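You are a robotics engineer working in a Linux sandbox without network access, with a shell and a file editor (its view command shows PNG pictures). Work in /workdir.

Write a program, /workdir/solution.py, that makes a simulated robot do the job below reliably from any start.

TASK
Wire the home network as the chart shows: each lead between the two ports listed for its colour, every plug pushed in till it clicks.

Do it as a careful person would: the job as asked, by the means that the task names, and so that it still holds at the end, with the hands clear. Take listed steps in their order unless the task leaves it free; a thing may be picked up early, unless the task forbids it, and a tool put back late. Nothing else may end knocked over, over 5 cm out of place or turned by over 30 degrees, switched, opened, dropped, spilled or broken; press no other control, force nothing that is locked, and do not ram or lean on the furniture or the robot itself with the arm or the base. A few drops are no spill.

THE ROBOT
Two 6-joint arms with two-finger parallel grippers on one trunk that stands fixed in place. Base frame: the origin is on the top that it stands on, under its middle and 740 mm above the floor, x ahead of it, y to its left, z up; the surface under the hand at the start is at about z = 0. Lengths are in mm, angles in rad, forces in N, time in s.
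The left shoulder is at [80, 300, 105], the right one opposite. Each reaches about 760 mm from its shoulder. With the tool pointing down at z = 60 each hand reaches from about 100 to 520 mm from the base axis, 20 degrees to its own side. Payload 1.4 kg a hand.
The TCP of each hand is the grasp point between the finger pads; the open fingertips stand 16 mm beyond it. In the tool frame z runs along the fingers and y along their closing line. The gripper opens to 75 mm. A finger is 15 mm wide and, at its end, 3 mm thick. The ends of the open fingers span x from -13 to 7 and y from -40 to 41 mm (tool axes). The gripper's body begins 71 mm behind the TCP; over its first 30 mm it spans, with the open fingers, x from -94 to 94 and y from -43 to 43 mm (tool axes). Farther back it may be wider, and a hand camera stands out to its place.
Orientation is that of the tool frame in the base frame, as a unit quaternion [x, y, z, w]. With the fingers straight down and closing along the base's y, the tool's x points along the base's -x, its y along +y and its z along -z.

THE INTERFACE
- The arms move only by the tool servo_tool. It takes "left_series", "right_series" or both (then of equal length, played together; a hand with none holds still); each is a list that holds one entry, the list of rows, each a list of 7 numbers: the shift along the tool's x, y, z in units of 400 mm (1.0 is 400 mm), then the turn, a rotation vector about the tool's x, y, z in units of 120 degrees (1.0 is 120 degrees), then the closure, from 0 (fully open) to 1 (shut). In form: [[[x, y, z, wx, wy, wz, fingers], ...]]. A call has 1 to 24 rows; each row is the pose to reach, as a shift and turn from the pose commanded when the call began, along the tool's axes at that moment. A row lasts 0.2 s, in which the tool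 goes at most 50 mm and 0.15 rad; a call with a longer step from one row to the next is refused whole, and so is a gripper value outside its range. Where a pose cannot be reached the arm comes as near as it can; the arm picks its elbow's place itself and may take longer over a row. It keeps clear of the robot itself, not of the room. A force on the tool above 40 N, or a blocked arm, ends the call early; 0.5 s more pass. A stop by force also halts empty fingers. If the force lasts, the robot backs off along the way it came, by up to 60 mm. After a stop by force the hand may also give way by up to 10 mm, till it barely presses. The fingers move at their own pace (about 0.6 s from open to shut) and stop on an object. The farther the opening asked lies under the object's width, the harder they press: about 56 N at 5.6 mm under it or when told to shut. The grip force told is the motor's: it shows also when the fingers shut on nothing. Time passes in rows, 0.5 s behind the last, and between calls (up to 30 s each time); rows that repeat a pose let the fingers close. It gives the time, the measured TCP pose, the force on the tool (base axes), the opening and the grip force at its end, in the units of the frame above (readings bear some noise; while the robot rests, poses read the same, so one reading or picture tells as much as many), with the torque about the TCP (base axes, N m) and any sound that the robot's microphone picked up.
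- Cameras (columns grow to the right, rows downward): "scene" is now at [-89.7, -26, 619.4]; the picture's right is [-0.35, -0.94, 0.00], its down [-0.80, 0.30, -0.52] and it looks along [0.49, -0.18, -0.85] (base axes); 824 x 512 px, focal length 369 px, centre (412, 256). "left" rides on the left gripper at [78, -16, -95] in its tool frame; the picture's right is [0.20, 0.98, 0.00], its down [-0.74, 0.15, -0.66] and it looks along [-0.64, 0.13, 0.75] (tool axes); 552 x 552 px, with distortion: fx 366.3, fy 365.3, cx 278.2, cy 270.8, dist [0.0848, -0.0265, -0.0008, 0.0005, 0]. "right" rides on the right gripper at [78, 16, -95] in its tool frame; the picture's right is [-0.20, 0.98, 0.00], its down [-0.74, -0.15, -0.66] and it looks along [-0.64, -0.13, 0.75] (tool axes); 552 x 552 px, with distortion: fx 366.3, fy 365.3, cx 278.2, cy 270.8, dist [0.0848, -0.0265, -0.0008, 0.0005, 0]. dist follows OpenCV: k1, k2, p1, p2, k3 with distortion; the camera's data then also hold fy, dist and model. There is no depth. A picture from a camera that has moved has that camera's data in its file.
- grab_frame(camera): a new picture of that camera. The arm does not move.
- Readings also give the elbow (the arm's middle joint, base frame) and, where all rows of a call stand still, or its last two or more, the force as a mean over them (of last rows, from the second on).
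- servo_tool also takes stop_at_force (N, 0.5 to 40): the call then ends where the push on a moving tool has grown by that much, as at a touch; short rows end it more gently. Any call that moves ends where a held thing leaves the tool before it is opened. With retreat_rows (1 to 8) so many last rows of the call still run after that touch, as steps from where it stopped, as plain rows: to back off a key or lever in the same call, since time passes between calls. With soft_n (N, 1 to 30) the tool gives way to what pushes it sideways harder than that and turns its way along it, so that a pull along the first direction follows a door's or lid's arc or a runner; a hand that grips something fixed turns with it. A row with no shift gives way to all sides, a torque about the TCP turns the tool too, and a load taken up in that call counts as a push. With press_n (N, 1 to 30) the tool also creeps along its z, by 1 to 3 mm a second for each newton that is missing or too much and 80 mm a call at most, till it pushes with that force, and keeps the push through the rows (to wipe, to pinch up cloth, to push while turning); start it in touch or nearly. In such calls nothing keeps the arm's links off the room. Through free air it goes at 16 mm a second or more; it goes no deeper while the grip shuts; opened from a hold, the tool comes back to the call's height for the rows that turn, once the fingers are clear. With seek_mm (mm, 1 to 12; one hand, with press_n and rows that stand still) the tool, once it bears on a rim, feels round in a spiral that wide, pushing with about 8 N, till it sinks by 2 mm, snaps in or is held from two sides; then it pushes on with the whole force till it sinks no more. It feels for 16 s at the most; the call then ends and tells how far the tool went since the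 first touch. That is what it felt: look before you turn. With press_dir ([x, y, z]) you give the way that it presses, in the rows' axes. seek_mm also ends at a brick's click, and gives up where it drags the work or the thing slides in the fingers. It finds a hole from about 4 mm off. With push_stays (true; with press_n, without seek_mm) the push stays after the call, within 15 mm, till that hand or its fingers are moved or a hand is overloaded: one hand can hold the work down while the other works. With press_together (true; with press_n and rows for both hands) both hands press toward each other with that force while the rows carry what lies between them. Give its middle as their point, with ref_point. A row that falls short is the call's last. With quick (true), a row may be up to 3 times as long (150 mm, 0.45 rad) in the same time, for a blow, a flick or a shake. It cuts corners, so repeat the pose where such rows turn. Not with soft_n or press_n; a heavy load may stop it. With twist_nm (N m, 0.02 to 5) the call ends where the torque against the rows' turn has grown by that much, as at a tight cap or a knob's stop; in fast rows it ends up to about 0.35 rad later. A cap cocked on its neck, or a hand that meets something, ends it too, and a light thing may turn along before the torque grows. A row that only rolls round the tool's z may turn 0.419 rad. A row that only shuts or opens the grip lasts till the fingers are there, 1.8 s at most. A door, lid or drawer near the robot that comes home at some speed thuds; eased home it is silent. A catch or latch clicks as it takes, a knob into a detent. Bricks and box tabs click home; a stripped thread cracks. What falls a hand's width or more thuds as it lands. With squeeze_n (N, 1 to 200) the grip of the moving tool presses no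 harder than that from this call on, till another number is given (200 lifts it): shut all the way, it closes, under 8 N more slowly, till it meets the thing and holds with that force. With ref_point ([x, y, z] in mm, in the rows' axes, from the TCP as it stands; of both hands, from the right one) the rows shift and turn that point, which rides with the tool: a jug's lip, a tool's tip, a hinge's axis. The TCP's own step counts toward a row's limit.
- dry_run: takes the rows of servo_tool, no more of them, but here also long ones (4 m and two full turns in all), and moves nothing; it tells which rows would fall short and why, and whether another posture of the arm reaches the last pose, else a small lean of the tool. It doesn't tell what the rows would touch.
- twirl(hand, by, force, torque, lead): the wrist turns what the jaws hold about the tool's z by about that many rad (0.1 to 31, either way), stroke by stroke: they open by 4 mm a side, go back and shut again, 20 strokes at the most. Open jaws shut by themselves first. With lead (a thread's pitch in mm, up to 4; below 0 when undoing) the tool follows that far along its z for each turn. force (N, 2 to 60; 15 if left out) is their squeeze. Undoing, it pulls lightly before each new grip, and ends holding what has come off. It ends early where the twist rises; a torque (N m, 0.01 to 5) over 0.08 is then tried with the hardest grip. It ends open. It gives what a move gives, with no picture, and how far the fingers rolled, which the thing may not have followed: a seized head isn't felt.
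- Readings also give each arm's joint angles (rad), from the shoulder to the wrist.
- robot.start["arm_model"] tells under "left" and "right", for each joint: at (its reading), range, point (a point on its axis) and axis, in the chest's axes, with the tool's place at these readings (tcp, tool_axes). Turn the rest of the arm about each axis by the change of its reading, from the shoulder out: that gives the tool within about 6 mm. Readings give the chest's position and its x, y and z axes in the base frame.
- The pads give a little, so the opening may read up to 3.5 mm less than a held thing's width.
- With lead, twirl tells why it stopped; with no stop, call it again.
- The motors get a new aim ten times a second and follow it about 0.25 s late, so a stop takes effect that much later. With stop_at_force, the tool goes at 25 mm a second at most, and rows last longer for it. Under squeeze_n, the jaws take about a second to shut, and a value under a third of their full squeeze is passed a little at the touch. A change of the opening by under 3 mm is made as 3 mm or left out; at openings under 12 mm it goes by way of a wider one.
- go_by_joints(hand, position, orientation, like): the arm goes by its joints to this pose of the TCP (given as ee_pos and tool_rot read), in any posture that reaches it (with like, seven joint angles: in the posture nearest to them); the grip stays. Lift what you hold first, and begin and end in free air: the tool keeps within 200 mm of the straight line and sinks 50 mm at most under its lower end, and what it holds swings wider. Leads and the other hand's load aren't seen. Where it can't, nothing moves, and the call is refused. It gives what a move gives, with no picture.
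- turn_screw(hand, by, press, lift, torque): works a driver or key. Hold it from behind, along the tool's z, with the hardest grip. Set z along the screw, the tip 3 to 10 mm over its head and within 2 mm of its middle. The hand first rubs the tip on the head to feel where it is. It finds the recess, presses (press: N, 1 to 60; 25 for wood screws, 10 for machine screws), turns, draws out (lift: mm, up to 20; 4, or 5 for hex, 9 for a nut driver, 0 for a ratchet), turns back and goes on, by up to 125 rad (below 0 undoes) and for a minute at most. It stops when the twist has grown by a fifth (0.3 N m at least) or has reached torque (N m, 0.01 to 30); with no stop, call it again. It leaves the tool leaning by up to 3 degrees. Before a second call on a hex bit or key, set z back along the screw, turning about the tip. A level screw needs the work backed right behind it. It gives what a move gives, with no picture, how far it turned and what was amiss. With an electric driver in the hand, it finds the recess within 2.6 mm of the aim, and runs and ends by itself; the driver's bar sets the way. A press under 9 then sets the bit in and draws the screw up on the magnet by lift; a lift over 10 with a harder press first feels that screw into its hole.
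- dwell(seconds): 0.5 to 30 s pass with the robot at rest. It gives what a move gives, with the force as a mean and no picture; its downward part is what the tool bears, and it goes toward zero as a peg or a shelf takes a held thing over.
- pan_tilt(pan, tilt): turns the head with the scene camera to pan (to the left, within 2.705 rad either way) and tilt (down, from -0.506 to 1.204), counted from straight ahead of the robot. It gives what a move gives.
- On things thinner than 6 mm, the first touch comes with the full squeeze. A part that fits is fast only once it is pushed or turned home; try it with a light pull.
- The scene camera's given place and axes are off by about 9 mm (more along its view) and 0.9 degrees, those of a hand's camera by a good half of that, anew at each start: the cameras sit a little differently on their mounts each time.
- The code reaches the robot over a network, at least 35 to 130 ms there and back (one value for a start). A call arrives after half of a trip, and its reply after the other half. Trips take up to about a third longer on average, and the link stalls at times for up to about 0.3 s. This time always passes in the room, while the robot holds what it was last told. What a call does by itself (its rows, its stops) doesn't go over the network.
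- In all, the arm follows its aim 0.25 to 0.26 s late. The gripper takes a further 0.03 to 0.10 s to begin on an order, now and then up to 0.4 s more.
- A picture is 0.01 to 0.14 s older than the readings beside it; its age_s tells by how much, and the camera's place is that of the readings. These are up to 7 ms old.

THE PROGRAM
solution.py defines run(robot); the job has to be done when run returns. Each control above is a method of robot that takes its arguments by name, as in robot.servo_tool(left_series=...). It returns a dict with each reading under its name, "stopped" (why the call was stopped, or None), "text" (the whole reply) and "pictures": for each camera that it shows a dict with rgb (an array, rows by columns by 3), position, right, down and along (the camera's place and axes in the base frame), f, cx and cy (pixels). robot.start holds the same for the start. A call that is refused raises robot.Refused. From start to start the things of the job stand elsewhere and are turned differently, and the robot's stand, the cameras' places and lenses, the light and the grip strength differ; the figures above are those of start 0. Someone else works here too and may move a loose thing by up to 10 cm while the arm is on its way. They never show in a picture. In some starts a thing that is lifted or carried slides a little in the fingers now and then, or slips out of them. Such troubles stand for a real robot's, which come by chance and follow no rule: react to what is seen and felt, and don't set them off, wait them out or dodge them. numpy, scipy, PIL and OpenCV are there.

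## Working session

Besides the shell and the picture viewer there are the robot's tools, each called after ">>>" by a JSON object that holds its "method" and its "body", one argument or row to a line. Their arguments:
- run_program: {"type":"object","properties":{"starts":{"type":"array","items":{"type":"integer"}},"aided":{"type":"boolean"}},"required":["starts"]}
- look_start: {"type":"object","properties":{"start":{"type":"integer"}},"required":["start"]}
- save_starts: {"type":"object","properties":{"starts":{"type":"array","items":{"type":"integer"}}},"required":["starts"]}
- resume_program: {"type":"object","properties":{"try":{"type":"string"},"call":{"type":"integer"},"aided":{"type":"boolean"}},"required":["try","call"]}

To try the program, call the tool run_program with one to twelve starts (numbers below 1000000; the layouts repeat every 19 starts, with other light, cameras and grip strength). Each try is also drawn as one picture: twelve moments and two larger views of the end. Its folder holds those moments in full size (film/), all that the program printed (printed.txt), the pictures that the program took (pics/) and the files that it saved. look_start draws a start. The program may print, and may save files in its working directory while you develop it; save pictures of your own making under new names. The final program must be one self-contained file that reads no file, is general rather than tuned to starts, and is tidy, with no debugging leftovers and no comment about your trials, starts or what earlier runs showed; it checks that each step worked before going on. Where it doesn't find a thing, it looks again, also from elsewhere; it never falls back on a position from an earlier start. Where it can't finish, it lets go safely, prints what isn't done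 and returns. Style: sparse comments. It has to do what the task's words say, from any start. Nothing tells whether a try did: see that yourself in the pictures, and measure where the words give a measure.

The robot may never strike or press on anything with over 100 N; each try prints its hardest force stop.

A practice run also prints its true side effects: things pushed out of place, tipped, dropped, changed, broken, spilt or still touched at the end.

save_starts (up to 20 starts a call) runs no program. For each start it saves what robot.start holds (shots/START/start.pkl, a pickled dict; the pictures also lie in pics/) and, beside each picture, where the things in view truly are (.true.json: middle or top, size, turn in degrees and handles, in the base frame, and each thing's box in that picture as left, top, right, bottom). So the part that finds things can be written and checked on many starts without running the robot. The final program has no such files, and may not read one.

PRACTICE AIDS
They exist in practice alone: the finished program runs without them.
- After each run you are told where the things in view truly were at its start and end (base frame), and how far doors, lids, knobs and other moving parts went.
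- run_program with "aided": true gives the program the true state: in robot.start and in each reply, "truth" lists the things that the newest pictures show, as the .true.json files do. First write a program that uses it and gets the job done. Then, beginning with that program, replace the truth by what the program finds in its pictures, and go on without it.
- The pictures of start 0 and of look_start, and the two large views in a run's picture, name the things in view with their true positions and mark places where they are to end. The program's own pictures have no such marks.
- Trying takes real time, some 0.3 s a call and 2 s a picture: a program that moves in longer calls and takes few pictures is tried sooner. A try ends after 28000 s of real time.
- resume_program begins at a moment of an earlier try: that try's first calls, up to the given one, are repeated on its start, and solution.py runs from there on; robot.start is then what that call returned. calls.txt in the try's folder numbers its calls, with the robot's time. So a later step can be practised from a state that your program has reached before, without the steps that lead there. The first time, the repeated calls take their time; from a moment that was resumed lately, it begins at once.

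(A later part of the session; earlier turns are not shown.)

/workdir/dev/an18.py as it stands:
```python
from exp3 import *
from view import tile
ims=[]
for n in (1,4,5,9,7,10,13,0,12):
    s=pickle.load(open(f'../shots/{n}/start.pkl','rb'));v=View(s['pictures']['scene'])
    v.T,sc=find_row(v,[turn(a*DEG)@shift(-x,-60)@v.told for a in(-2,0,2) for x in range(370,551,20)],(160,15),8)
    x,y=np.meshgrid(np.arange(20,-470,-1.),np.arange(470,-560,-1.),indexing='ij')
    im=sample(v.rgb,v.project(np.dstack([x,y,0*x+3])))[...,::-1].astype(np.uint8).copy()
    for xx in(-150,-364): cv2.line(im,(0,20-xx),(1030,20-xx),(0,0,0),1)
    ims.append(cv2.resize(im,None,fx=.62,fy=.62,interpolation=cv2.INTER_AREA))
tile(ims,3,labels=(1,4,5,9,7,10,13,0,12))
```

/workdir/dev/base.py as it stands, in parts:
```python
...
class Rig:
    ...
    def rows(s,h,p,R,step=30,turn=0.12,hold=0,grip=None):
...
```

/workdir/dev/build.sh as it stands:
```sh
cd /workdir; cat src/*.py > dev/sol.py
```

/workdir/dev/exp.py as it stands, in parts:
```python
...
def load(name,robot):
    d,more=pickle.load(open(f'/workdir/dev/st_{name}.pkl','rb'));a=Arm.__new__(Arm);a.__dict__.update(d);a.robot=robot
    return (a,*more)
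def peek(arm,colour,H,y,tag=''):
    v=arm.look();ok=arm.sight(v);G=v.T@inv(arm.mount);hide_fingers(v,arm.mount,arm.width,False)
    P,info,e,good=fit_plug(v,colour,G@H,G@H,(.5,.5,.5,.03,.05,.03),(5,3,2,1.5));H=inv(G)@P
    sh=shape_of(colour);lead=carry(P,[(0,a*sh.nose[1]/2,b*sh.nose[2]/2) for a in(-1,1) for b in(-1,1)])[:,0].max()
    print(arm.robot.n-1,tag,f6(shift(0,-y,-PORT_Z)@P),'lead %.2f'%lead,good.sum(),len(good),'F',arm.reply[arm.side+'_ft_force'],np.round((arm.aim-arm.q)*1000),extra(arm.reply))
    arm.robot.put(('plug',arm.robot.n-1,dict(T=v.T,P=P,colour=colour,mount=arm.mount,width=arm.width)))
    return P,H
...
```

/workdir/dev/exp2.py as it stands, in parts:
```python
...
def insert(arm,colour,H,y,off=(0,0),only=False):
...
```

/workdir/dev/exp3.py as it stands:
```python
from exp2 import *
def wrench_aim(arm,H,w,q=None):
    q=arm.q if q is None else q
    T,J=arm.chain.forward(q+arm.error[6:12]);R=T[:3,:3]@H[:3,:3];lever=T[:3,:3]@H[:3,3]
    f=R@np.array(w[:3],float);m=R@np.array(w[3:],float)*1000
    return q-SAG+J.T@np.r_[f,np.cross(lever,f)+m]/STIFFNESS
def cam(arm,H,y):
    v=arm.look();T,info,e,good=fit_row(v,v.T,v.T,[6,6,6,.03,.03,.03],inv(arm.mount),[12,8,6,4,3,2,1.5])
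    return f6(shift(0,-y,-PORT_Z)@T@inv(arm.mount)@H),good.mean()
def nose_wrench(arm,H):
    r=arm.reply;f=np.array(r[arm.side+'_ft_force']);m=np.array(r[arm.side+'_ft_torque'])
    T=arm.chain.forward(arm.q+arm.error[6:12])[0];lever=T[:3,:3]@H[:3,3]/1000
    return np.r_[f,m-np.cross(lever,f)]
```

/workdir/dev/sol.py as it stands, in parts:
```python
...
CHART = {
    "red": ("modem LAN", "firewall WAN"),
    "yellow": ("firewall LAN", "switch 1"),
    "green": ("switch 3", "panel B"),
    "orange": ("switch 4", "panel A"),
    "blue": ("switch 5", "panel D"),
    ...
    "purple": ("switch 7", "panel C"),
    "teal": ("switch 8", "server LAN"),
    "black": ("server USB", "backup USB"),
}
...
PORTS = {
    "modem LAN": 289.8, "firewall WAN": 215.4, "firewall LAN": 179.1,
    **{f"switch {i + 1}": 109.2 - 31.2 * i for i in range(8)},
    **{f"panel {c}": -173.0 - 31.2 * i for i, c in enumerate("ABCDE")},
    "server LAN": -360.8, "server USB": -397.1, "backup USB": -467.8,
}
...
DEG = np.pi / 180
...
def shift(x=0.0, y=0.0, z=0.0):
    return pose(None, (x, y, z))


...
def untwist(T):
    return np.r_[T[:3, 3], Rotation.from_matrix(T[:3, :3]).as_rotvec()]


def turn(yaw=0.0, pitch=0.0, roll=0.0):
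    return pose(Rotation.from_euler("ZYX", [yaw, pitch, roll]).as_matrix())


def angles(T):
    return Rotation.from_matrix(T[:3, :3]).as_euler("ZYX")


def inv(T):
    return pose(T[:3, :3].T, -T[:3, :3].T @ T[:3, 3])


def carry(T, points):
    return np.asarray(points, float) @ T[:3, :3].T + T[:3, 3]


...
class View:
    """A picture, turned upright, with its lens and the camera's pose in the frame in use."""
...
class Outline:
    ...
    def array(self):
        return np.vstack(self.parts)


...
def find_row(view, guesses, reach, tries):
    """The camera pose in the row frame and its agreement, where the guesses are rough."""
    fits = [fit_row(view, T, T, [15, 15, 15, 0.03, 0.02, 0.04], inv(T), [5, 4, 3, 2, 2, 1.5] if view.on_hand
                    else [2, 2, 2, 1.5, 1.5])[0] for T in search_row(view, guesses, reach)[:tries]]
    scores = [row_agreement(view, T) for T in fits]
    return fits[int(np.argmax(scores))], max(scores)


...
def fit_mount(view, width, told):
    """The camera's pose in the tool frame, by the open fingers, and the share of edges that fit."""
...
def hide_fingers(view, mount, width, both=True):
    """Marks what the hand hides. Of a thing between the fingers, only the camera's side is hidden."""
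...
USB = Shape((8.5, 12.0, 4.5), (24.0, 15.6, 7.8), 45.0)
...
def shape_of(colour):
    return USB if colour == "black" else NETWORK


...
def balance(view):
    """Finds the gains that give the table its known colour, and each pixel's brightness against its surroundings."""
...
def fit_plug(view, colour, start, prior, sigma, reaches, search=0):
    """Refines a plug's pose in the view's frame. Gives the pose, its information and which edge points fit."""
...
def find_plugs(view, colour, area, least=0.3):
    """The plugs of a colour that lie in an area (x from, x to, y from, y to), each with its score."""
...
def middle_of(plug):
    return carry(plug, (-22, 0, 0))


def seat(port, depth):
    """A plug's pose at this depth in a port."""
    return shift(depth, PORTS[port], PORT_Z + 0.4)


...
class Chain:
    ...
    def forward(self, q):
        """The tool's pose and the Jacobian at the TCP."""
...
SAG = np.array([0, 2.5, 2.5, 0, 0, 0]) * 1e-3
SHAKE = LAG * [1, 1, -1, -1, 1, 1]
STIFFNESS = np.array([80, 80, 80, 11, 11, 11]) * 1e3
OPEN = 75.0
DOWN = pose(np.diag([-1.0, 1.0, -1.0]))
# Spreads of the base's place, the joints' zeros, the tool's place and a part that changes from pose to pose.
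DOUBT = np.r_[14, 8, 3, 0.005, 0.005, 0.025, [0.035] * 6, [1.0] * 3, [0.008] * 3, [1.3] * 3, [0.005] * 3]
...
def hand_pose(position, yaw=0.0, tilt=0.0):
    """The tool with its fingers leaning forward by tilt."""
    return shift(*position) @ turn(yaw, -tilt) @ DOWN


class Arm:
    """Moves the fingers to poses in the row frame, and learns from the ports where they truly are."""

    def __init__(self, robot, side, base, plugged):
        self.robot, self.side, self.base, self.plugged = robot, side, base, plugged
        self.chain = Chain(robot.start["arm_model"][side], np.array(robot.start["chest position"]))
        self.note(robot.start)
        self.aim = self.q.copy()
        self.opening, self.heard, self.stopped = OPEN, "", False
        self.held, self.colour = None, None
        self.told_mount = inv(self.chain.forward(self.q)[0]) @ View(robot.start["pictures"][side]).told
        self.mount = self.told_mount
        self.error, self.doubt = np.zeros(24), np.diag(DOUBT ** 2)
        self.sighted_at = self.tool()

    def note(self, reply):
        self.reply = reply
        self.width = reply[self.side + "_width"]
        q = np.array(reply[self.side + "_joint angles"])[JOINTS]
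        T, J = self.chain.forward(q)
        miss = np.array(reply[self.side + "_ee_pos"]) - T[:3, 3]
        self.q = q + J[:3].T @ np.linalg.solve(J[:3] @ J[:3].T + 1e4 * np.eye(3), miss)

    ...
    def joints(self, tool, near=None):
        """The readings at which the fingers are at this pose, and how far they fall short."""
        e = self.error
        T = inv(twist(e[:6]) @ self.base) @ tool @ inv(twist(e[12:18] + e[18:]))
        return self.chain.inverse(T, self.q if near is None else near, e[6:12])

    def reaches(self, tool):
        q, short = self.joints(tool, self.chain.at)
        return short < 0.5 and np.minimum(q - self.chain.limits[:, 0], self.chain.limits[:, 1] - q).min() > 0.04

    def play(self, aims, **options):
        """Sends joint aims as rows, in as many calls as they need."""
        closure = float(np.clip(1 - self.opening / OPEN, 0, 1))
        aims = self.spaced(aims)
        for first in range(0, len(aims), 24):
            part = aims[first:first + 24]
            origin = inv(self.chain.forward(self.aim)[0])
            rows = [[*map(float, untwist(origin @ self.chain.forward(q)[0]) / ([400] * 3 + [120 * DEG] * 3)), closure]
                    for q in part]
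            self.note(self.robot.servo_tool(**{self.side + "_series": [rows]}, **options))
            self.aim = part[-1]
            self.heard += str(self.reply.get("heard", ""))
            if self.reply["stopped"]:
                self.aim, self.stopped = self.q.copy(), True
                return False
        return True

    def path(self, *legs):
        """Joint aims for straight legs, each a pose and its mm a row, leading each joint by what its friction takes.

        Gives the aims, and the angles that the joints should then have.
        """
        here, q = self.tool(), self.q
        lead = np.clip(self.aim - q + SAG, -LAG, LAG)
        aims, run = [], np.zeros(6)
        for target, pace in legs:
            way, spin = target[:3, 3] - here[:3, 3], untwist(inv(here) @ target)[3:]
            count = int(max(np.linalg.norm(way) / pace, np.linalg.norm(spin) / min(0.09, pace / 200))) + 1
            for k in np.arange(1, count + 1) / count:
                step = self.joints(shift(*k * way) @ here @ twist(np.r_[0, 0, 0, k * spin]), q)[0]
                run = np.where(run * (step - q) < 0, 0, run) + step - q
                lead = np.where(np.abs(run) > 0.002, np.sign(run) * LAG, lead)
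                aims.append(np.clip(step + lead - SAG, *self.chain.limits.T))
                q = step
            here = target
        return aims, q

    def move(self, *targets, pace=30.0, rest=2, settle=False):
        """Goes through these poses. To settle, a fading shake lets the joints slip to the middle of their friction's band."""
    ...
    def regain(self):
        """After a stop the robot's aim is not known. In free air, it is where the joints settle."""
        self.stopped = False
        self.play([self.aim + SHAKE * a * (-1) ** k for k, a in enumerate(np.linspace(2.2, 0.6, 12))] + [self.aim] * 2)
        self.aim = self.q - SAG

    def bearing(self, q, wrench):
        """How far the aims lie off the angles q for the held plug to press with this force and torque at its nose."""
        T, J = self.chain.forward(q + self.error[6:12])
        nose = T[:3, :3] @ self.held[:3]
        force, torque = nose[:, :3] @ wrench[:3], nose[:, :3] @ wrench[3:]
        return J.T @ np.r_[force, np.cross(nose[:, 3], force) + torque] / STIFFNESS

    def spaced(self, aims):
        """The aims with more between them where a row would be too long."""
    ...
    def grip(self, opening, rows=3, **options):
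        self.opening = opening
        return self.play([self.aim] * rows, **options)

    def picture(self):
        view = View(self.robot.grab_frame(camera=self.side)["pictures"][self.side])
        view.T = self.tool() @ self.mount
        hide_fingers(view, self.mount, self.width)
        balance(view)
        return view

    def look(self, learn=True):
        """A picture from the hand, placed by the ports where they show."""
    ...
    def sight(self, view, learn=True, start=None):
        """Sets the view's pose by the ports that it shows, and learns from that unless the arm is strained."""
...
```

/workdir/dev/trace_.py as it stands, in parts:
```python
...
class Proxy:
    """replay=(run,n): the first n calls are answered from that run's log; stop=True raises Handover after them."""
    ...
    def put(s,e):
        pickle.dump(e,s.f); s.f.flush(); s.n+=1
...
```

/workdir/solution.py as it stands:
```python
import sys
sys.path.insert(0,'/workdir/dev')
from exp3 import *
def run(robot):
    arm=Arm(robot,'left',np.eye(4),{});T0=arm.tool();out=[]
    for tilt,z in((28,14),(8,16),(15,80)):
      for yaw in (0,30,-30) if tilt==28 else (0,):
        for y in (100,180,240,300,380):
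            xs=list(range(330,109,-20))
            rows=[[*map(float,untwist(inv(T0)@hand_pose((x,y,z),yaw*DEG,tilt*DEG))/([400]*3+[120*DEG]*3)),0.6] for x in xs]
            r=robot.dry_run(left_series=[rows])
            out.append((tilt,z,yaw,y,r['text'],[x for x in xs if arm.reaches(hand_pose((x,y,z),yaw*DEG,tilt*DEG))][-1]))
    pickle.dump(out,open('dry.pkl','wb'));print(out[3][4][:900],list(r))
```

View /workdir/start0/pics/000_scene.png

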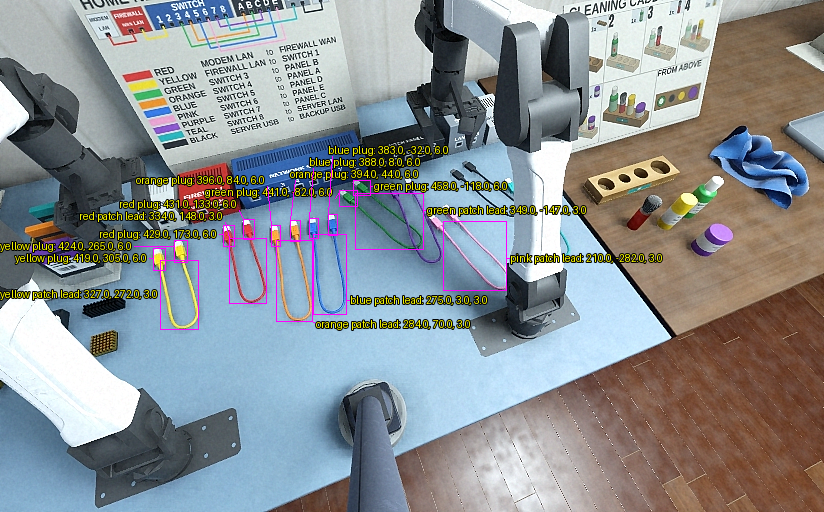

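```bash
cd /workdir && python3 -c "
import pickle,re
D=pickle.load(open('runs/026_start0/dry.pkl','rb'))
xs=list(range(330,109,-20))
for t,z,yaw,y,txt,m in D:
    r=re.search(r'row (\d+)',txt)
    print(t,z,yaw,y,'first fail x=',xs[int(r.group(1))-1] if r else None, 'own',m, txt[txt.find('('):][:70] if r else '')
"; cat runs/025_start0/solution.py; cat runs/025_start0/printed.txt | head -50; cat runs/023_start0/solution.py
```

```text
28 14 0 100 first fail x= None own 110 
28 14 0 180 first fail x= 130 own 110 (row 11: the arm would meet the robot's body; short by 5.0 mm and 0.0 
28 14 0 240 first fail x= 230 own 110 (row 6: the arm would meet the robot's body; short by 6.0 mm and 0.0 r
28 14 0 300 first fail x= 250 own 130 (row 5: the arm would meet the robot's body; short by 11.0 mm and 0.0 
28 14 0 380 first fail x= 230 own 110 (row 6: the arm would meet the robot's body; short by 5.0 mm and 0.0 r
28 14 30 100 first fail x= 130 own 130 (row 11: the arm would meet the robot's body; short by 15.0 mm and 0.0
28 14 30 180 first fail x= 150 own 130 (row 10: the arm would meet the robot's body; short by 9.0 mm and 0.0 
28 14 30 240 first fail x= 170 own 110 (row 9: the arm would meet the robot's body; short by 5.0 mm and 0.0 r
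28 14 30 300 first fail x= 190 own 110 (row 8: the arm would meet the robot's body; short by 23.0 mm and 0.0 
28 14 30 380 first fail x= 230 own 110 (row 6: the arm would meet the robot's body; short by 10.0 mm and 0.0 
28 14 -30 100 first fail x= None own 110 
28 14 -30 180 first fail x= 210 own 110 (row 7: the arm would meet the robot's body; short by 14.0 mm and 0.0 
28 14 -30 240 first fail x= 230 own 110 (row 6: the arm would meet the robot's body; short by 22.0 mm and 0.0 
28 14 -30 300 first fail x= 210 own 110 (row 7: the arm would meet the robot's body; short by 16.0 mm and 0.0 
28 14 -30 380 first fail x= 150 own 110 (row 10: the arm would meet the robot's body; short by 10.0 mm and 0.0
8 16 0 100 first fail x= None own 110 
8 16 0 180 first fail x= 110 own 110 (row 12: the arm would meet the robot's body; short by 8.0 mm and 0.0 
8 16 0 240 first fail x= 130 own 110 (row 11: the arm would meet the robot's body; short by 10.0 mm and 0.0
8 16 0 300 first fail x= 230 own 110 (row 6: the arm would meet the robot's body; short by 12.0 mm and 0.0 
8 16 0 380 first fail x= 190 own 110 (row 8: the arm would meet the robot's body; short by 21.0 mm and 0.0 
15 80 0 100 first fail x= None own 110 
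15 80 0 180 first fail x= None own 110 
15 80 0 240 first fail x= 130 own 110 (row 11: the arm would meet the robot's body; short by 9.0 mm and 0.0 
15 80 0 300 first fail x= 210 own 110 (row 7: the arm would meet the robot's body; short by 17.0 mm and 0.0 
15 80 0 380 first fail x= 130 own 110 (row 11: the arm would meet the robot's body; short by 9.0 mm and 0.0 
import sys
sys.path.insert(0,'/workdir/dev')
from exp3 import *
def run(robot):
    robot=Proxy(robot)
    arm,H,base=load('b',robot);arm.heard='';arm.plugged={};arm.held=H;arm.colour='red';arm.stopped=False
    P=arm.tool()@H
    arm.move(shift(P[0,3]-3,P[1,3],27.5)@turn(angles(P)[0])@inv(H),pace=15,rest=0)
    lean=np.zeros(2);W=lambda *w:np.array(w,float)
    def seen(port,learn):
        v=arm.look(learn);return f6(inv(seat(port,0))@v.T@inv(arm.mount)@arm.held),v
    for n,port in enumerate(['firewall LAN','switch 1','switch 3','switch 2','switch 4','switch 5','switch 3','switch 1','firewall WAN','modem LAN']):
        to=lambda x,l=(0,0):seat(port,x)@shift(0,*l)@inv(arm.held)
        arm.move(shift(0,0,20)@to(-25),to(-10),pace=20)
        p,v=seen(port,True);G=v.T@inv(arm.mount);hide_fingers(v,arm.mount,arm.width,False)
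        P,info,good=fit_plug(v,'red',G@arm.held,G@arm.held,(.5,.5,.5,.02,.02,.02),(4,3,2,1.5));d=untwist(inv(arm.held)@inv(G)@P);arm.held=inv(G)@P
        print(port,v.placed,'at',p[:3],'dH',d[:3],good.sum(),len(good))
        l=lean.copy()
        for k in range(4):
            aims,q=arm.path(*([(to(-7,l),4)] if k else []),(to(3.5,l),2.5))
            a=aims[-1];aims+=[a]+[a+arm.bearing(q,W(F,0,0,0,0,0)) for F in(1.5,3.5,3.5)]
            arm.play(aims);p,v=seen(port,False)
            print('   ',k,v.placed,'lean',l,'cam',p[:3],'model',f6(inv(seat(port,0))@arm.tool()@arm.held)[:3])
            if p[0]>1.5:break
            if k==0 and n%2:
                aims=[];q=arm.joints(to(0))[0];last=arm.q
                for i in range(22):
                    r=0.4+2.2*i/21;ph=i*.9
                    b=arm.bearing(q,W(3.5,0,0,0,0,0));g=arm.joints(to(0,(2.6*r*np.cos(ph),2.6*r*np.sin(ph))))[0]
                    aims.append(g+b-SAG+LAG*np.clip((g-last)/.003,-1,1));last=g
                arm.play(aims+[q+b-SAG]*2);p2,v=seen(port,False);print('    spiral',p2[:3])
            l=l-p[1:3]*.9
        lean+=.5*(l-lean)
        arm.move(to(-12),pace=5,rest=0)
firewall LAN True at [-12.74  -1.75  -0.87] dH [0.07 0.05 0.03] 26 29
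    0 True lean [0. 0.] cam [ 1.7  -0.15  0.06] model [2.72 0.85 0.44]
switch 1 True at [-11.81  -2.64   1.12] dH [ 0.12  0.13 -0.07] 28 29
    0 True lean [0. 0.] cam [ 1.82  0.24 -0.04] model [2.64 1.12 0.56]
switch 3 True at [-10.67   0.14   0.12] dH [ 0.13  0.01 -0.06] 28 29
    0 True lean [0. 0.] cam [ 1.88  0.23 -0.06] model [3.07 1.35 0.72]
switch 2 True at [-10.36  -0.17  -2.25] dH [ 0.11 -0.03 -0.05] 28 29
    0 True lean [0. 0.] cam [ 2.55 -0.21 -0.11] model [3.65 0.64 0.52]
switch 4 True at [-9.06 -0.72  1.76] dH [-0.04 -0.06  0.04] 28 29
    0 True lean [0. 0.] cam [ 2.43 -0.31 -0.01] model [3.55 1.13 0.62]
switch 5 True at [-8.68 -0.59  3.6 ] dH [-0.02  0.04 -0.08] 28 29
    0 True lean [0. 0.] cam [ 2.49  0.02 -0.05] model [3.56 1.44 0.94]
switch 3 True at [-9.31 -2.13  5.44] dH [ 0.01 -0.05 -0.04] 28 29
    0 True lean [0. 0.] cam [ 2.31  0.05 -0.12] model [3.41 1.07 0.4 ]
switch 1 True at [-11.18  -0.11   0.01] dH [0.02 0.78 0.06] 27 30
    0 True lean [0. 0.] cam [ 2.13  0.88 -0.09] model [2.96 1.68 0.23]
firewall WAN True at [-10.79   0.34   0.17] dH [ 0.12 -0.71 -0.08] 27 29
    0 True lean [0. 0.] cam [ 2.67 -0.07 -0.16] model [3.52 1.19 0.11]
modem LAN True at [-11.26  -0.18  -0.91] dH [ 0.04  0.05 -0.01] 28 29
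    0 True lean [0. 0.] cam [ 3.18 -0.23 -0.56] model [3.25 0.28 0.17]
import sys
sys.path.insert(0,'/workdir/dev')
from exp3 import *
def run(robot):
    robot=Proxy(robot)
    arm,H,y=load('c',robot);arm.heard='';log=[]
    def trial(name,ws,F=12,**o):
        b=np.array([F,0,0,0,0,0.]);p0=at(arm,H,y)
        A=[wrench_aim(arm,H,b+w) for w in ws]+[wrench_aim(arm,H,b)]*2
        ok=arm.play(A if o else arm.spaced(A),**o)
        p=at(arm,H,y);print(name,F,'d %.2f'%(p[0]-p0[0]),p,nose_wrench(arm,H),np.round((arm.aim-arm.q)*1000),arm.heard,'' if ok else arm.reply['stopped'][:60])
    e=np.eye(6);sq=lambda v,n=3:[v,v,-v,-v]*n
    trial('none',[0*e[0]]*1,7)
    trial('yaw.8',sq(.8*e[5],2),7)
    trial('yaw1.2',sq(1.2*e[5],2),7)
    print(cam(arm,H,y))
    trial('yaw1.2',sq(1.2*e[5],2),12)
    trial('yaw1.2',sq(1.2*e[5],2),12)
    print(cam(arm,H,y))
    for F in (15,18,21):
        trial('yaw1.2',sq(1.2*e[5],2),F)
        trial('yaw1.2',sq(1.2*e[5],2),F)
        print(cam(arm,H,y))
        if arm.heard:return
    for dF in (6,10,14):
        trial('pulse%d'%dF,[dF*e[0],0*e[0]],20,quick=True)
        print(cam(arm,H,y))
        if arm.heard or arm.reply['stopped']:return
```

```bash
cd /workdir && cat runs/023_start0/printed.txt | head -80; cat runs/024_start0/solution.py; cat runs/024_start0/printed.txt; cd dev; python3 an18.py
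```

```text
none 7 d 0.40 [ 3.37  0.8   1.24  0.12 -0.54 -0.06] [-9.    1.2  -3.3   0.03 -0.2  -0.06] [ -20.   -8.  -25. -134.   56.   -0.]  
yaw.8 7 d 0.77 [ 4.14  0.87  1.16 -1.06 -0.64  0.21] [-5.8  -0.3  -2.7   0.11 -0.05 -0.11] [ -18.   -9.  -27. -130.   62.   23.]  
yaw1.2 7 d 0.65 [ 4.79  0.75  1.49 -1.83 -0.73  0.33] [-5.3   1.1  -3.5  -0.03 -0.04 -0.15] [ -18.   -9.  -26. -134.   58.   15.]  
(array([ 3.73, -0.1 ,  0.41, -2.08, -0.75,  0.32]), np.float64(0.9565217391304348))
yaw1.2 12 d 4.07 [ 8.86  1.03  1.96 -2.5  -1.44  0.53] [-9.2  -0.5  -2.6  -0.08 -0.02 -0.05] [ -29.  -16.  -43. -221.   89.   18.]  
yaw1.2 12 d 0.82 [ 9.68  0.84  1.91 -3.59 -1.61  1.01] [-12.1    2.1   -2.5    0.04  -0.04  -0.19] [ -32.  -16.  -43. -235.   87.   21.]  
(array([ 7.12, -0.37,  0.38, -4.03, -1.07,  1.01]), np.float64(0.9417989417989417))
yaw1.2 15 d 1.58 [11.26  0.82  2.27 -3.55 -1.9   0.88] [-14.1    1.6   -3.     0.17  -0.09   0.09] [ -36.  -18.  -56. -294.  105.    1.]  
yaw1.2 15 d 0.81 [12.07  0.76  2.46 -3.44 -2.03  0.78] [-11.    -0.7   -1.7    0.27   0.07   0.14] [ -37.  -19.  -55. -298.  104.   -1.]  
(array([ 8.66, -0.59,  0.46, -4.05, -1.47,  0.76]), np.float64(0.9680851063829787))
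yaw1.2 18 d 1.79 [13.86  1.05  2.71 -2.67 -2.22  0.25] [-14.3   -1.    -3.1    0.38   0.18   0.3 ] [ -42.  -23.  -66. -356.  127.  -12.]  
yaw1.2 18 d 1.03 [14.89  1.42  2.84 -1.99 -2.28 -0.23] [-17.1    0.8   -3.7    0.23  -0.03   0.22] [ -44.  -22.  -66. -356.  131.  -11.]  
(array([10.96, -0.66,  0.47, -2.64, -1.64, -0.27]), np.float64(0.9368421052631579))
yaw1.2 21 d 2.71 [17.6   1.89  3.5  -1.52 -2.7  -0.59] [-19.6    1.1   -5.     0.06  -0.09   0.09] [ -53.  -26.  -76. -407.  153.   -5.] snap 
yaw1.2 21 d 0.44 [18.04  2.15  3.48 -1.2  -2.7  -0.76] [-22.4    1.9   -4.     0.07  -0.17   0.12] [ -56.  -27.  -76. -415.  155.   -5.] snap 
(array([12.94, -0.47,  0.53, -1.89, -1.63, -0.79]), np.float64(0.93048128342246))
import sys
sys.path.insert(0,'/workdir/dev')
from exp3 import *
import io,contextlib
def run(robot):
    robot=Proxy(robot)
    with contextlib.redirect_stdout(io.StringIO()) as out:
        v,base=setup(robot)
        robot.put(('note',None,dict(base=base,scene=v.T)))
        arms={s:Arm(robot,s,base) for s in('left','right')}
        y0=inv(base)[1,3]
        calibrate(arms['left'],[(-110,250,90,0,10),(-150,140,110,-10,0),(-120,30,90,5,20),(-60,180,70,12,28)])
        arms['left'].move(hand_pose((-120,300-y0,130),0,0),rest=0)
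        calibrate(arms['right'],[(-110,-260,90,0,10),(-150,-130,110,10,0),(-150,-400,110,-5,0),(-60,-330,70,-12,28)])
    open('cal.txt','w').write(out.getvalue())
    a=arms['right']
    for x in (-170,-110):
        a.move(hand_pose((x,-385,60),0,10*DEG));v=a.look();a.sight(v)
        robot.put(('note',robot.n-1,dict(T=v.T,mount=a.mount,width=a.width)))
    for s in arms: 
        d=dict(arms[s].__dict__);d.pop('robot');d.pop('reply');robot.put(('note',s,d))
    pickle.dump(base,open('base.pkl','wb'))
    print('calls',robot.calls)
calls 23
```

View /workdir/v/m.png

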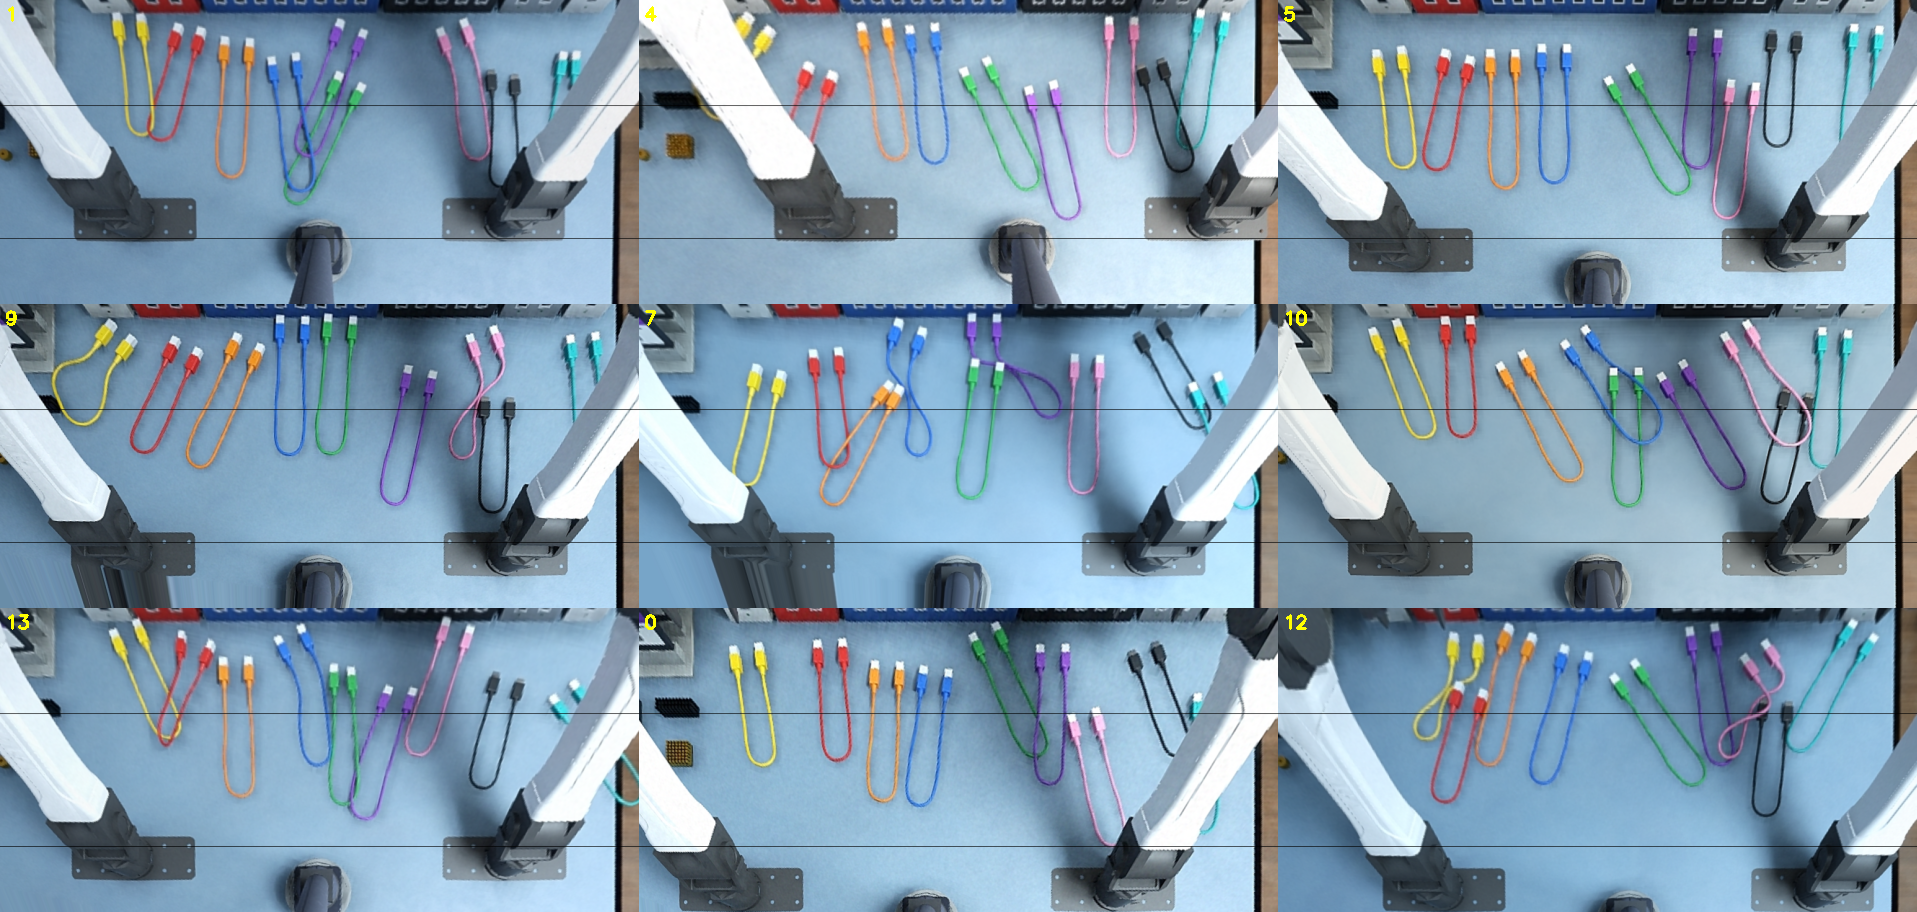

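```bash
cd /workdir && cp -r src src_old2 && python3 - <<'EOF'
s=open('src/f_arm.py').read()
old=s[s.index("    def reaches(self, tool):"):s.index("    def path(self, *legs):")]
new='''    def reaches(self, tool):
        q, short = self.joints(tool, self.chain.at)
        room = np.minimum(q - self.chain.limits[:, 0], self.chain.limits[:, 1] - q).min()
        return short < 0.5 and room > 0.04 and np.linalg.norm(tool[:2, 3] - self.foot) > NEAREST

    def play(self, aims, **options):
        return play({self: aims}, **options)

'''
s=s.replace(old,new)
s=s.replace("OPEN = 75.0\n","OPEN = 75.0\nNEAREST = 175.0\n")
s=s.replace("        self.note(robot.start)\n","        self.foot = carry(base, self.chain.points[0])[:2]\n        self.note(robot.start)\n")
s=s.replace('''class Arm:
''','''def play(plans, **options):
    """Sends each arm's joint aims as rows, together, in as many calls as they need. False if a call was stopped."""
    plans = {arm: np.array([arm.aim] + arm.spaced(aims)) for arm, aims in plans.items()}
    count = max(len(aims) for aims in plans.values()) - 1
    for arm, aims in plans.items():
        at = np.linspace(0, len(aims) - 1, count + 1)[1:]
        plans[arm] = np.array([np.interp(at, np.arange(len(aims)), joint) for joint in aims.T]).T
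    for first in range(0, count, 24):
        parts = {arm: aims[first:first + 24] for arm, aims in plans.items()}
        series = {arm.side + "_series": [arm.rows(part)] for arm, part in parts.items()}
        reply = next(iter(plans)).robot.servo_tool(**series, **options)
        for arm, part in parts.items():
            arm.note(reply)
            arm.heard += str(reply.get("heard") or "")
            arm.aim = arm.q.copy() if reply["stopped"] else part[-1]
            arm.stopped |= bool(reply["stopped"])
        if reply["stopped"]:
            return False
    return True


class Arm:
''')
s=s.replace('''    def play(self, aims, **options):
        return play({self: aims}, **options)
''','''    def rows(self, aims):
        origin, closure = inv(self.chain.forward(self.aim)[0]), float(np.clip(1 - self.opening / OPEN, 0, 1))
        units = [400] * 3 + [120 * DEG] * 3
        return [[*map(float, untwist(origin @ self.chain.forward(q)[0]) / units), closure] for q in aims]

    def play(self, aims, **options):
        return play({self: aims}, **options)
''')
open('src/f_arm.py','w').write(s)
EOF
cat > src/g_hand.py <<'EOF'


# ---------------------------------------------------------------- what a hand does with a plug

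TILT = 28 * DEG
CRUISE = 78.0
FLAT = (4, 4, 0.25, 0.05, 0.02, 0.15)
FINE = (4, 3, 2, 1.5)


class Mishap(Exception):
    """A step that did not work."""


def raised(T, z):
    return shift(0, 0, max(z - T[2, 3], 0)) @ T


def heading(plug):
    return np.arctan2(plug[1, 0], plug[0, 0])


def lying(colour, x, y, yaw=0.0):
    return shift(x, y, shape_of(colour).rest) @ turn(yaw)


def grasp_pose(plug, along, tilt=TILT, below=6.0):
    """The tool with the lowest corners of its fingers so far along the plug, and so far below its middle."""
    corner = carry(plug, (along, 0, 0))
    return hand_pose((*corner[:2], max(corner[2] - below, 0)), heading(plug), tilt) @ shift(-5, 0, -16)


class Hand(Arm):
    def go(self, *targets, **how):
        """A move through free air."""
        self.move(*targets, **how)
        self.check()

    def check(self):
        if self.held is not None and self.width < 3:
            self.held = None
            self.regain()
            raise Mishap("the plug slipped out")
        if self.stopped:
            self.regain()
            raise Mishap("the arm was stopped")

    def travel(self, target, height=CRUISE, **how):
        self.go(raised(self.tool(), height), raised(target, height), target, **how)

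    def within_reach(self, x, y, z, yaw=0.0, tilt=15 * DEG):
        """The nearest pose to this one that the arm can take."""
        moves = sorted(np.mgrid[-120:121, -200:201][:, ::20, ::20].reshape(2, -1).T.tolist(), key=np.linalg.norm)
        for dx, dy in moves:
            tool = hand_pose((x + dx, y + dy, z), yaw, tilt)
            if x + dx < -35 and self.reaches(tool):
                return tool
        raise Mishap("out of reach")

    def withdraw(self):
        """Goes to its own side, out of the other hand's way."""
        x, y, _ = carry(self.base, (290, 345 if self.side == "left" else -345, 0))
        if np.linalg.norm(self.tool()[:3, 3] - (x, y, 150)) > 30:
            self.go(raised(self.tool(), CRUISE), hand_pose((x, y, 150), 0, 12 * DEG), pace=40, rest=0)

    def calibrate(self, poses):
        """Finds the camera's place on the hand and the arm's errors. Gives the pictures."""
        shots = []
        for x, y, z, yaw, tilt in poses:
            self.go(self.within_reach(x, y, z, yaw * DEG, tilt * DEG), pace=40, rest=3)
            shots.append((self.picture(), self.q))
        brightest = View(self.robot.start["pictures"][self.side])
        brightest.rgb = np.max([brightest.rgb] + [view.rgb for view, _ in shots], 0)
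        self.mount = fit_mount(brightest, self.width, self.told_mount)[0]
        for k, (view, self.q) in enumerate(shots):
            hide_fingers(view, self.mount, self.width)
            start, guess = None, self.tool() @ self.mount
            if k < 2:
                at = shift(*guess[:3, 3])
                start = find_row(view, [at @ turn(a * DEG, 0, b * DEG) @ shift(dx) @ inv(at) @ guess
                                        for a in (-4, 0, 4) for b in (-3, 0, 3) for dx in (-15, 0, 15)], (40, 30), 6)[0]
            view.placed = self.sight(view, True, start)
            balance(view)
        return [view for view, _ in shots]

    def close_look(self, learn=True):
        view = self.look(learn)
        hide_fingers(view, self.mount, self.width, both=False)
        view.tool = view.T @ inv(self.mount)
        return view

    def pick(self, colour, plug):
        shape = shape_of(colour)
        along = shape.back + 5.6
        self.opening = shape.body[1] + 12
        self.travel(shift(0, 0, 30) @ grasp_pose(plug, along), settle=True)
        view = self.close_look()
        plug, _, good = fit_plug(view, colour, plug, plug, FLAT, (6,) + FINE, 16)
        plug = self.tool() @ inv(view.tool) @ plug
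        grasp = grasp_pose(plug, along)
        self.move(shift(0, 0, 20) @ grasp, grasp, pace=6)
        guess = inv(self.tool()) @ plug
        self.grip(0, 5)
        if not shape.body[1] - 2.2 < self.width < shape.body[1] + 0.5:
            self.let_go()
            raise Mishap("the grip missed")
        view = self.close_look(learn=False)
        nose = carry(view.tool, (guess[0, 3], 0, guess[2, 3]))
        guess = lying(colour, *nose[:2], heading(view.tool @ turn(np.pi)))
        plug, _, good = fit_plug(view, colour, guess, guess, (3, 0.6, 0.3, 0.02, 0.02, 0.02), (6,) + FINE, 10)
        self.held, self.colour = inv(view.tool) @ plug, colour
        self.go(shift(0, 0, 30) @ self.tool(), pace=12, rest=0)

    def holding(self, plug):
        """The tool's pose for the held plug to be here."""
        return plug @ inv(self.held)

    def let_go(self, opening=26):
        self.held = None
        self.grip(opening, 3)
        self.move(raised(shift(0, 0, 25) @ self.tool(), CRUISE), pace=15, rest=0)
        if self.stopped:
            self.regain()

    def lay(self, plug):
        self.go(self.holding(shift(0, 0, 14) @ plug), self.holding(shift(0, 0, 1) @ plug), pace=10)
        self.let_go()

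    def refit(self, view):
        guess = view.tool @ self.held
        plug, _, good = fit_plug(view, self.colour, guess, guess, (0.7, 0.25, 0.7, 0.01, 0.03, 0.01), FINE)
        self.held = inv(view.tool) @ plug
        return good.mean()

    def offset(self, port, learn=False):
        """Where the held plug's nose is seen to be, from the port's mouth."""
        view = self.close_look(learn)
        if learn:
            self.refit(view)
        return (inv(seat(port, 0)) @ view.tool @ self.held)[:3, 3]

    def enter(self, port):
        """Sets the held plug's nose into the port."""
        self.go(self.holding(shift(0, 0, 25) @ seat(port, -18)), self.holding(seat(port, -10)), pace=15)
        self.offset(port, learn=True)
        lean = np.zeros(2)
        for attempt in range(8):
            back, ahead = (self.holding(seat(port, depth) @ shift(0, *lean)) for depth in (-7, 3.5))
            aims, q = self.path((back, 4), (ahead, 2.5))
            self.play(aims + [aims[-1] + self.bearing(q, np.array([f, 0, 0, 0, 0, 0])) for f in (0, 1.5, 3.5, 3.5)])
            self.check()
            depth, *miss = self.offset(port)
            if depth > 1.5:
                return
            lean = np.clip(lean - 0.9 * np.array(miss), -5, 5)
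        raise Mishap("the plug missed its port")

    def press(self, port):
        """Pushes the plug home, rocking it from side to side. True if it clicked."""
        self.heard = ""
        for force, depth in [(8, 4), (13, 7), (17, 10), (21, 12)] + [(25, 13)] * 2 + [(30, 13)] * 4:
            q = self.joints(self.holding(seat(port, depth)))[0]
            push, rock = self.bearing(q, np.eye(6)[0]), self.bearing(q, 1100 * np.eye(6)[5])
            force = min(force, ((0.45 - np.abs(rock)) / np.abs(push)).min())
            aims = [q - SAG + force * push + way * rock for way in (1, 1, -1, -1) * 3 + (0,)]
            if not self.play(aims) or self.heard:
                break
        q = self.joints(self.holding(seat(port, 12.5)))[0]
        self.play([q - SAG + 2 * push + SHAKE * a for a in (1.5, -1.2, 0.9, 0)])
        return bool(self.heard)

    def plug_in(self, port):
        self.enter(port)
        clicked = self.press(port)
        self.offset(port)
        colour = self.colour
        self.let_go(24)
        if not clicked:
            raise Mishap("no click")
        self.plugged[port] = colour
EOF
cat > dev/har.py <<'EOF'
"""dev harness: logs calls of the skills."""
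import sys,functools,pickle
sys.path.insert(0,'/workdir/dev')
import sol
from sol import *
from trace_ import Proxy,Handover
R=[None];OUT=[None];depth=[0]
def f6(T): return np.r_[T[:3,3],angles(T)/DEG]
def short(a):
    if isinstance(a,np.ndarray):
        if a.shape==(4,4): return '<'+' '.join('%.1f'%v for v in f6(a)[:3])+' | '+' '.join('%.0f'%v for v in f6(a)[3:])+'>'
        if a.dtype==bool: return f'{a.sum()}/{len(a)}'
        if a.size<10: return '['+' '.join('%.2f'%v for v in a.ravel())+']'
        return '.'
    if isinstance(a,(list,tuple)): return '('+','.join(short(x) for x in a[:6])+')'
    if isinstance(a,dict): return '{'+','.join(f'{short(k)}:{short(v)}' for k,v in a.items())+'}'
    if isinstance(a,Arm): return a.side[0].upper()
    if isinstance(a,(float,np.floating)): return '%.2f'%a
    if isinstance(a,(str,int,bool,np.bool_,np.integer)) or a is None: return str(a)
    return '.'
def say(*a):
    r=R[0];t=getattr(r,'last',None) if 'last' in r.__dict__ else None
    print('%4d %4.0f'%(r.n-1,(t or {}).get('clock',0)),' '*depth[0],*a,file=OUT[0],flush=True)
def watch(owner,name,enter=True,after=None,args=True):
    f=getattr(owner,name)
    @functools.wraps(f)
    def g(*a,**k):
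        s=name+(' '+' '.join(short(x) for x in a if short(x)!='.') if args else '')
        if enter: say(s)
        depth[0]+=1
        try: r=f(*a,**k)
        except Mishap as e:
            depth[0]-=1;say(name,'MISHAP',e);raise
        depth[0]-=1
        x=after(r,*a,**k) if after else ''
        if x is not None and (not enter or r is not None or x): say((name if enter else s),'->',short(r),x)
        return r
    setattr(owner,name,g)
def fit_note(r,view,colour,*a,**k):
    R[0].put(('plug',getattr(view,'k',0),dict(T=view.T,P=r[0],colour=colour)));return ''
def after_play(r,plans,**o):
    for a in plans:
        t=a.reply['text']
        if not r: return 'STOP '+str(a.reply['stopped'])[:150]
        if 'short' in t: return 'SHORT '+t[max(0,t.find('short')-80):][:200].replace('\n',' ')
        if a.reply.get('heard'): return 'heard '+str(a.reply['heard'])
        if np.abs(a.aim-a.q).max()>0.06: return 'strain '+short(inv(np.eye(4))[0,:0])+str(np.round((a.aim-a.q)*1000))+' F'+str(a.reply[a.side+'_ft_force'])
def after_look(v,arm,learn=True):
    R[0].put(('note',v.k,dict(T=v.T,mount=arm.mount,width=arm.width,side=arm.side,placed=v.placed,held=arm.held,tool=arm.tool())))
    return None if v.placed else 'NOT PLACED'
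def after_picture(v,arm): v.k=R[0].n-1
def start(robot,**k):
    R[0]=robot=Proxy(robot,**k);OUT[0]=open('trace.txt','w')
    watch(sol,'play',False,after_play,False);watch(sol,'fit_plug',False,fit_note,False)
    watch(Arm,'look',False,after_look);watch(Arm,'picture',False,after_picture);watch(Arm,'regain')
    watch(Arm,'grip',False,lambda r,a,*x,**k:'w %.1f at %s'%(a.width,short(DOWN@inv(DOWN)@a.tool()@shift(5,0,16)@inv(DOWN))))
    held=lambda r,a,*x,**k:'held '+short(inv(DOWN@shift(-5,0,-16)) @ np.eye(4) if a.held is None else turn(0,-TILT)@DOWN@shift(-5,0,-16)@a.held) if a.held is not None else ''
    for n in('pick','refit'): watch(Hand,n,n=='pick',held)
    for n in('lay','enter','press','plug_in'): watch(Hand,n)
    watch(Hand,'offset',False)
    return robot
def scene(robot,tag=''):
    robot.grab_frame(camera='scene');say('scene',tag)
LEFT=[(-110,250,90,0,10),(-150,140,110,-10,0),(-120,30,90,5,20),(-60,180,70,12,28)]
RIGHT=[(-110,-260,90,0,10),(-150,-130,110,10,0),(-150,-400,110,-5,0),(-60,-330,70,-12,28)]
def setup(robot):
    robot.pan_tilt(pan=0.0,tilt=0.95)
    v=View(robot.grab_frame(camera='scene')['pictures']['scene'])
    v.T,sc=find_row(v,[turn(a*DEG)@shift(-x,-60)@v.told for a in(-4,-2,0,2,4) for x in range(370,551,20)],(160,15),12);balance(v)
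    b=v.T@inv(v.told);base=shift(b[0,3]+b[2,3],b[1,3])@turn(angles(b)[0]);say('row',sc,short(inv(base)))
    robot.put(('note','scene',dict(T=v.T,base=base)))
    plugged={};L,Rr=Hand(robot,'left',base,plugged),Hand(robot,'right',base,plugged)
    views=L.calibrate(LEFT);L.withdraw();views+=Rr.calibrate(RIGHT);Rr.withdraw()
    say('placed',[x.placed for x in views])
    known={}
    for c in CHART:
        F=[]
        for x in views:
            o=x.T[:3,3];F+=[(s,T) for s,T in find_plugs(x,c,(o[0]+20,o[0]+260,max(o[1]-170,-525),min(o[1]+170,380)),0.62 if c=='black' else 0.3) if abs(heading(T))<1.2]
        K=[]
        for s,T in sorted(F,key=lambda f:-f[0]):
            if all(np.linalg.norm(middle_of(T)-middle_of(o))>11 for o in K):K.append(T)
        known[c]=sorted(K[:2],key=lambda T:-T[1,3]);say(c,short(known[c]))
    return L,Rr,known
def locate(h,colour,m,n=2):
    h.opening=60
    h.travel(h.within_reach(m[0]-35,m[1],85),pace=40,rest=3)
    v=h.look();o=v.T[:3,3]
    F=find_plugs(v,colour,(o[0]+10,o[0]+260,max(o[1]-150,-525),min(o[1]+150,380)),0.6 if colour=='black' else 0.3)
    say('found',colour,short(F))
    return sorted([fit_plug(v,colour,T,T,FLAT,(6,)+FINE)[0] for s,T in F[:n]],key=lambda T:-middle_of(T)[1])
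EOF
sh dev/build.sh
cat > solution.py <<'EOF'
import sys
sys.path.insert(0,'/workdir/dev')
from har import *
def park(h,c,m,y,x=-165):
    P=locate(h,c,m)
    k=0 if y>np.mean([p[1,3] for p in P]) else -1
    h.pick(c,P[k]);y+=20 if k==0 else -20
    T=lambda x,z:h.holding(shift(0,0,z)@lying(c,x,y))
    here=h.tool()@h.held
    h.go(h.holding(raised(here,70)),T(x-35,65),T(x,25),pace=20,rest=0);h.lay(lying(c,x,y))
def both(h,c,m,first,second,k):
    P=locate(h,c,m);h.pick(c,P[k])
    h.go(h.holding(raised(h.tool()@h.held,70)),h.holding(raised(seat(first,-25),70)),pace=20,rest=0)
    h.plug_in(first)
    if second: other(h,c,first,second)
def other(h,c,first,second):
    P=locate(h,c,(-70,PORTS[first]+np.clip(PORTS[second]-PORTS[first],-90,90)),3)
    P=[p for p in P if np.linalg.norm(p[:2,3]-(20,PORTS[first]))>0];h.pick(c,P[0])
    h.go(h.holding(raised(h.tool()@h.held,70)),h.holding(raised(seat(second,-25),70)),pace=20,rest=0)
    h.plug_in(second)
def run(robot):
    robot=start(robot)
    L,Rr,known=setup(robot);mid=lambda c:np.mean([middle_of(T) for T in known[c]],0)
    steps=[lambda:both(L,'orange',mid('orange'),'switch 2','switch 4',0),L.withdraw,
      lambda:park(Rr,'pink',mid('pink'),-260),
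      lambda:park(Rr,'purple',mid('purple'),-185),
      lambda:park(Rr,'green',mid('green'),-110),
      lambda:both(Rr,'teal',mid('teal'),'switch 8',None,0),
      lambda:both(Rr,'black',mid('black'),'backup USB','server USB',-1),
      lambda:other(Rr,'teal','switch 8','server LAN')]
    for s in steps:
        try: s()
        except (Mishap,IndexError) as e:
            say('FAILED',repr(e))
            for h in(L,Rr):
                if h.held is not None: h.let_go()
        scene(robot)
    Rr.withdraw();scene(robot)
EOF
python3 -c "
import sys;sys.path.insert(0,'dev');import har"
```

```text
(no output)
```

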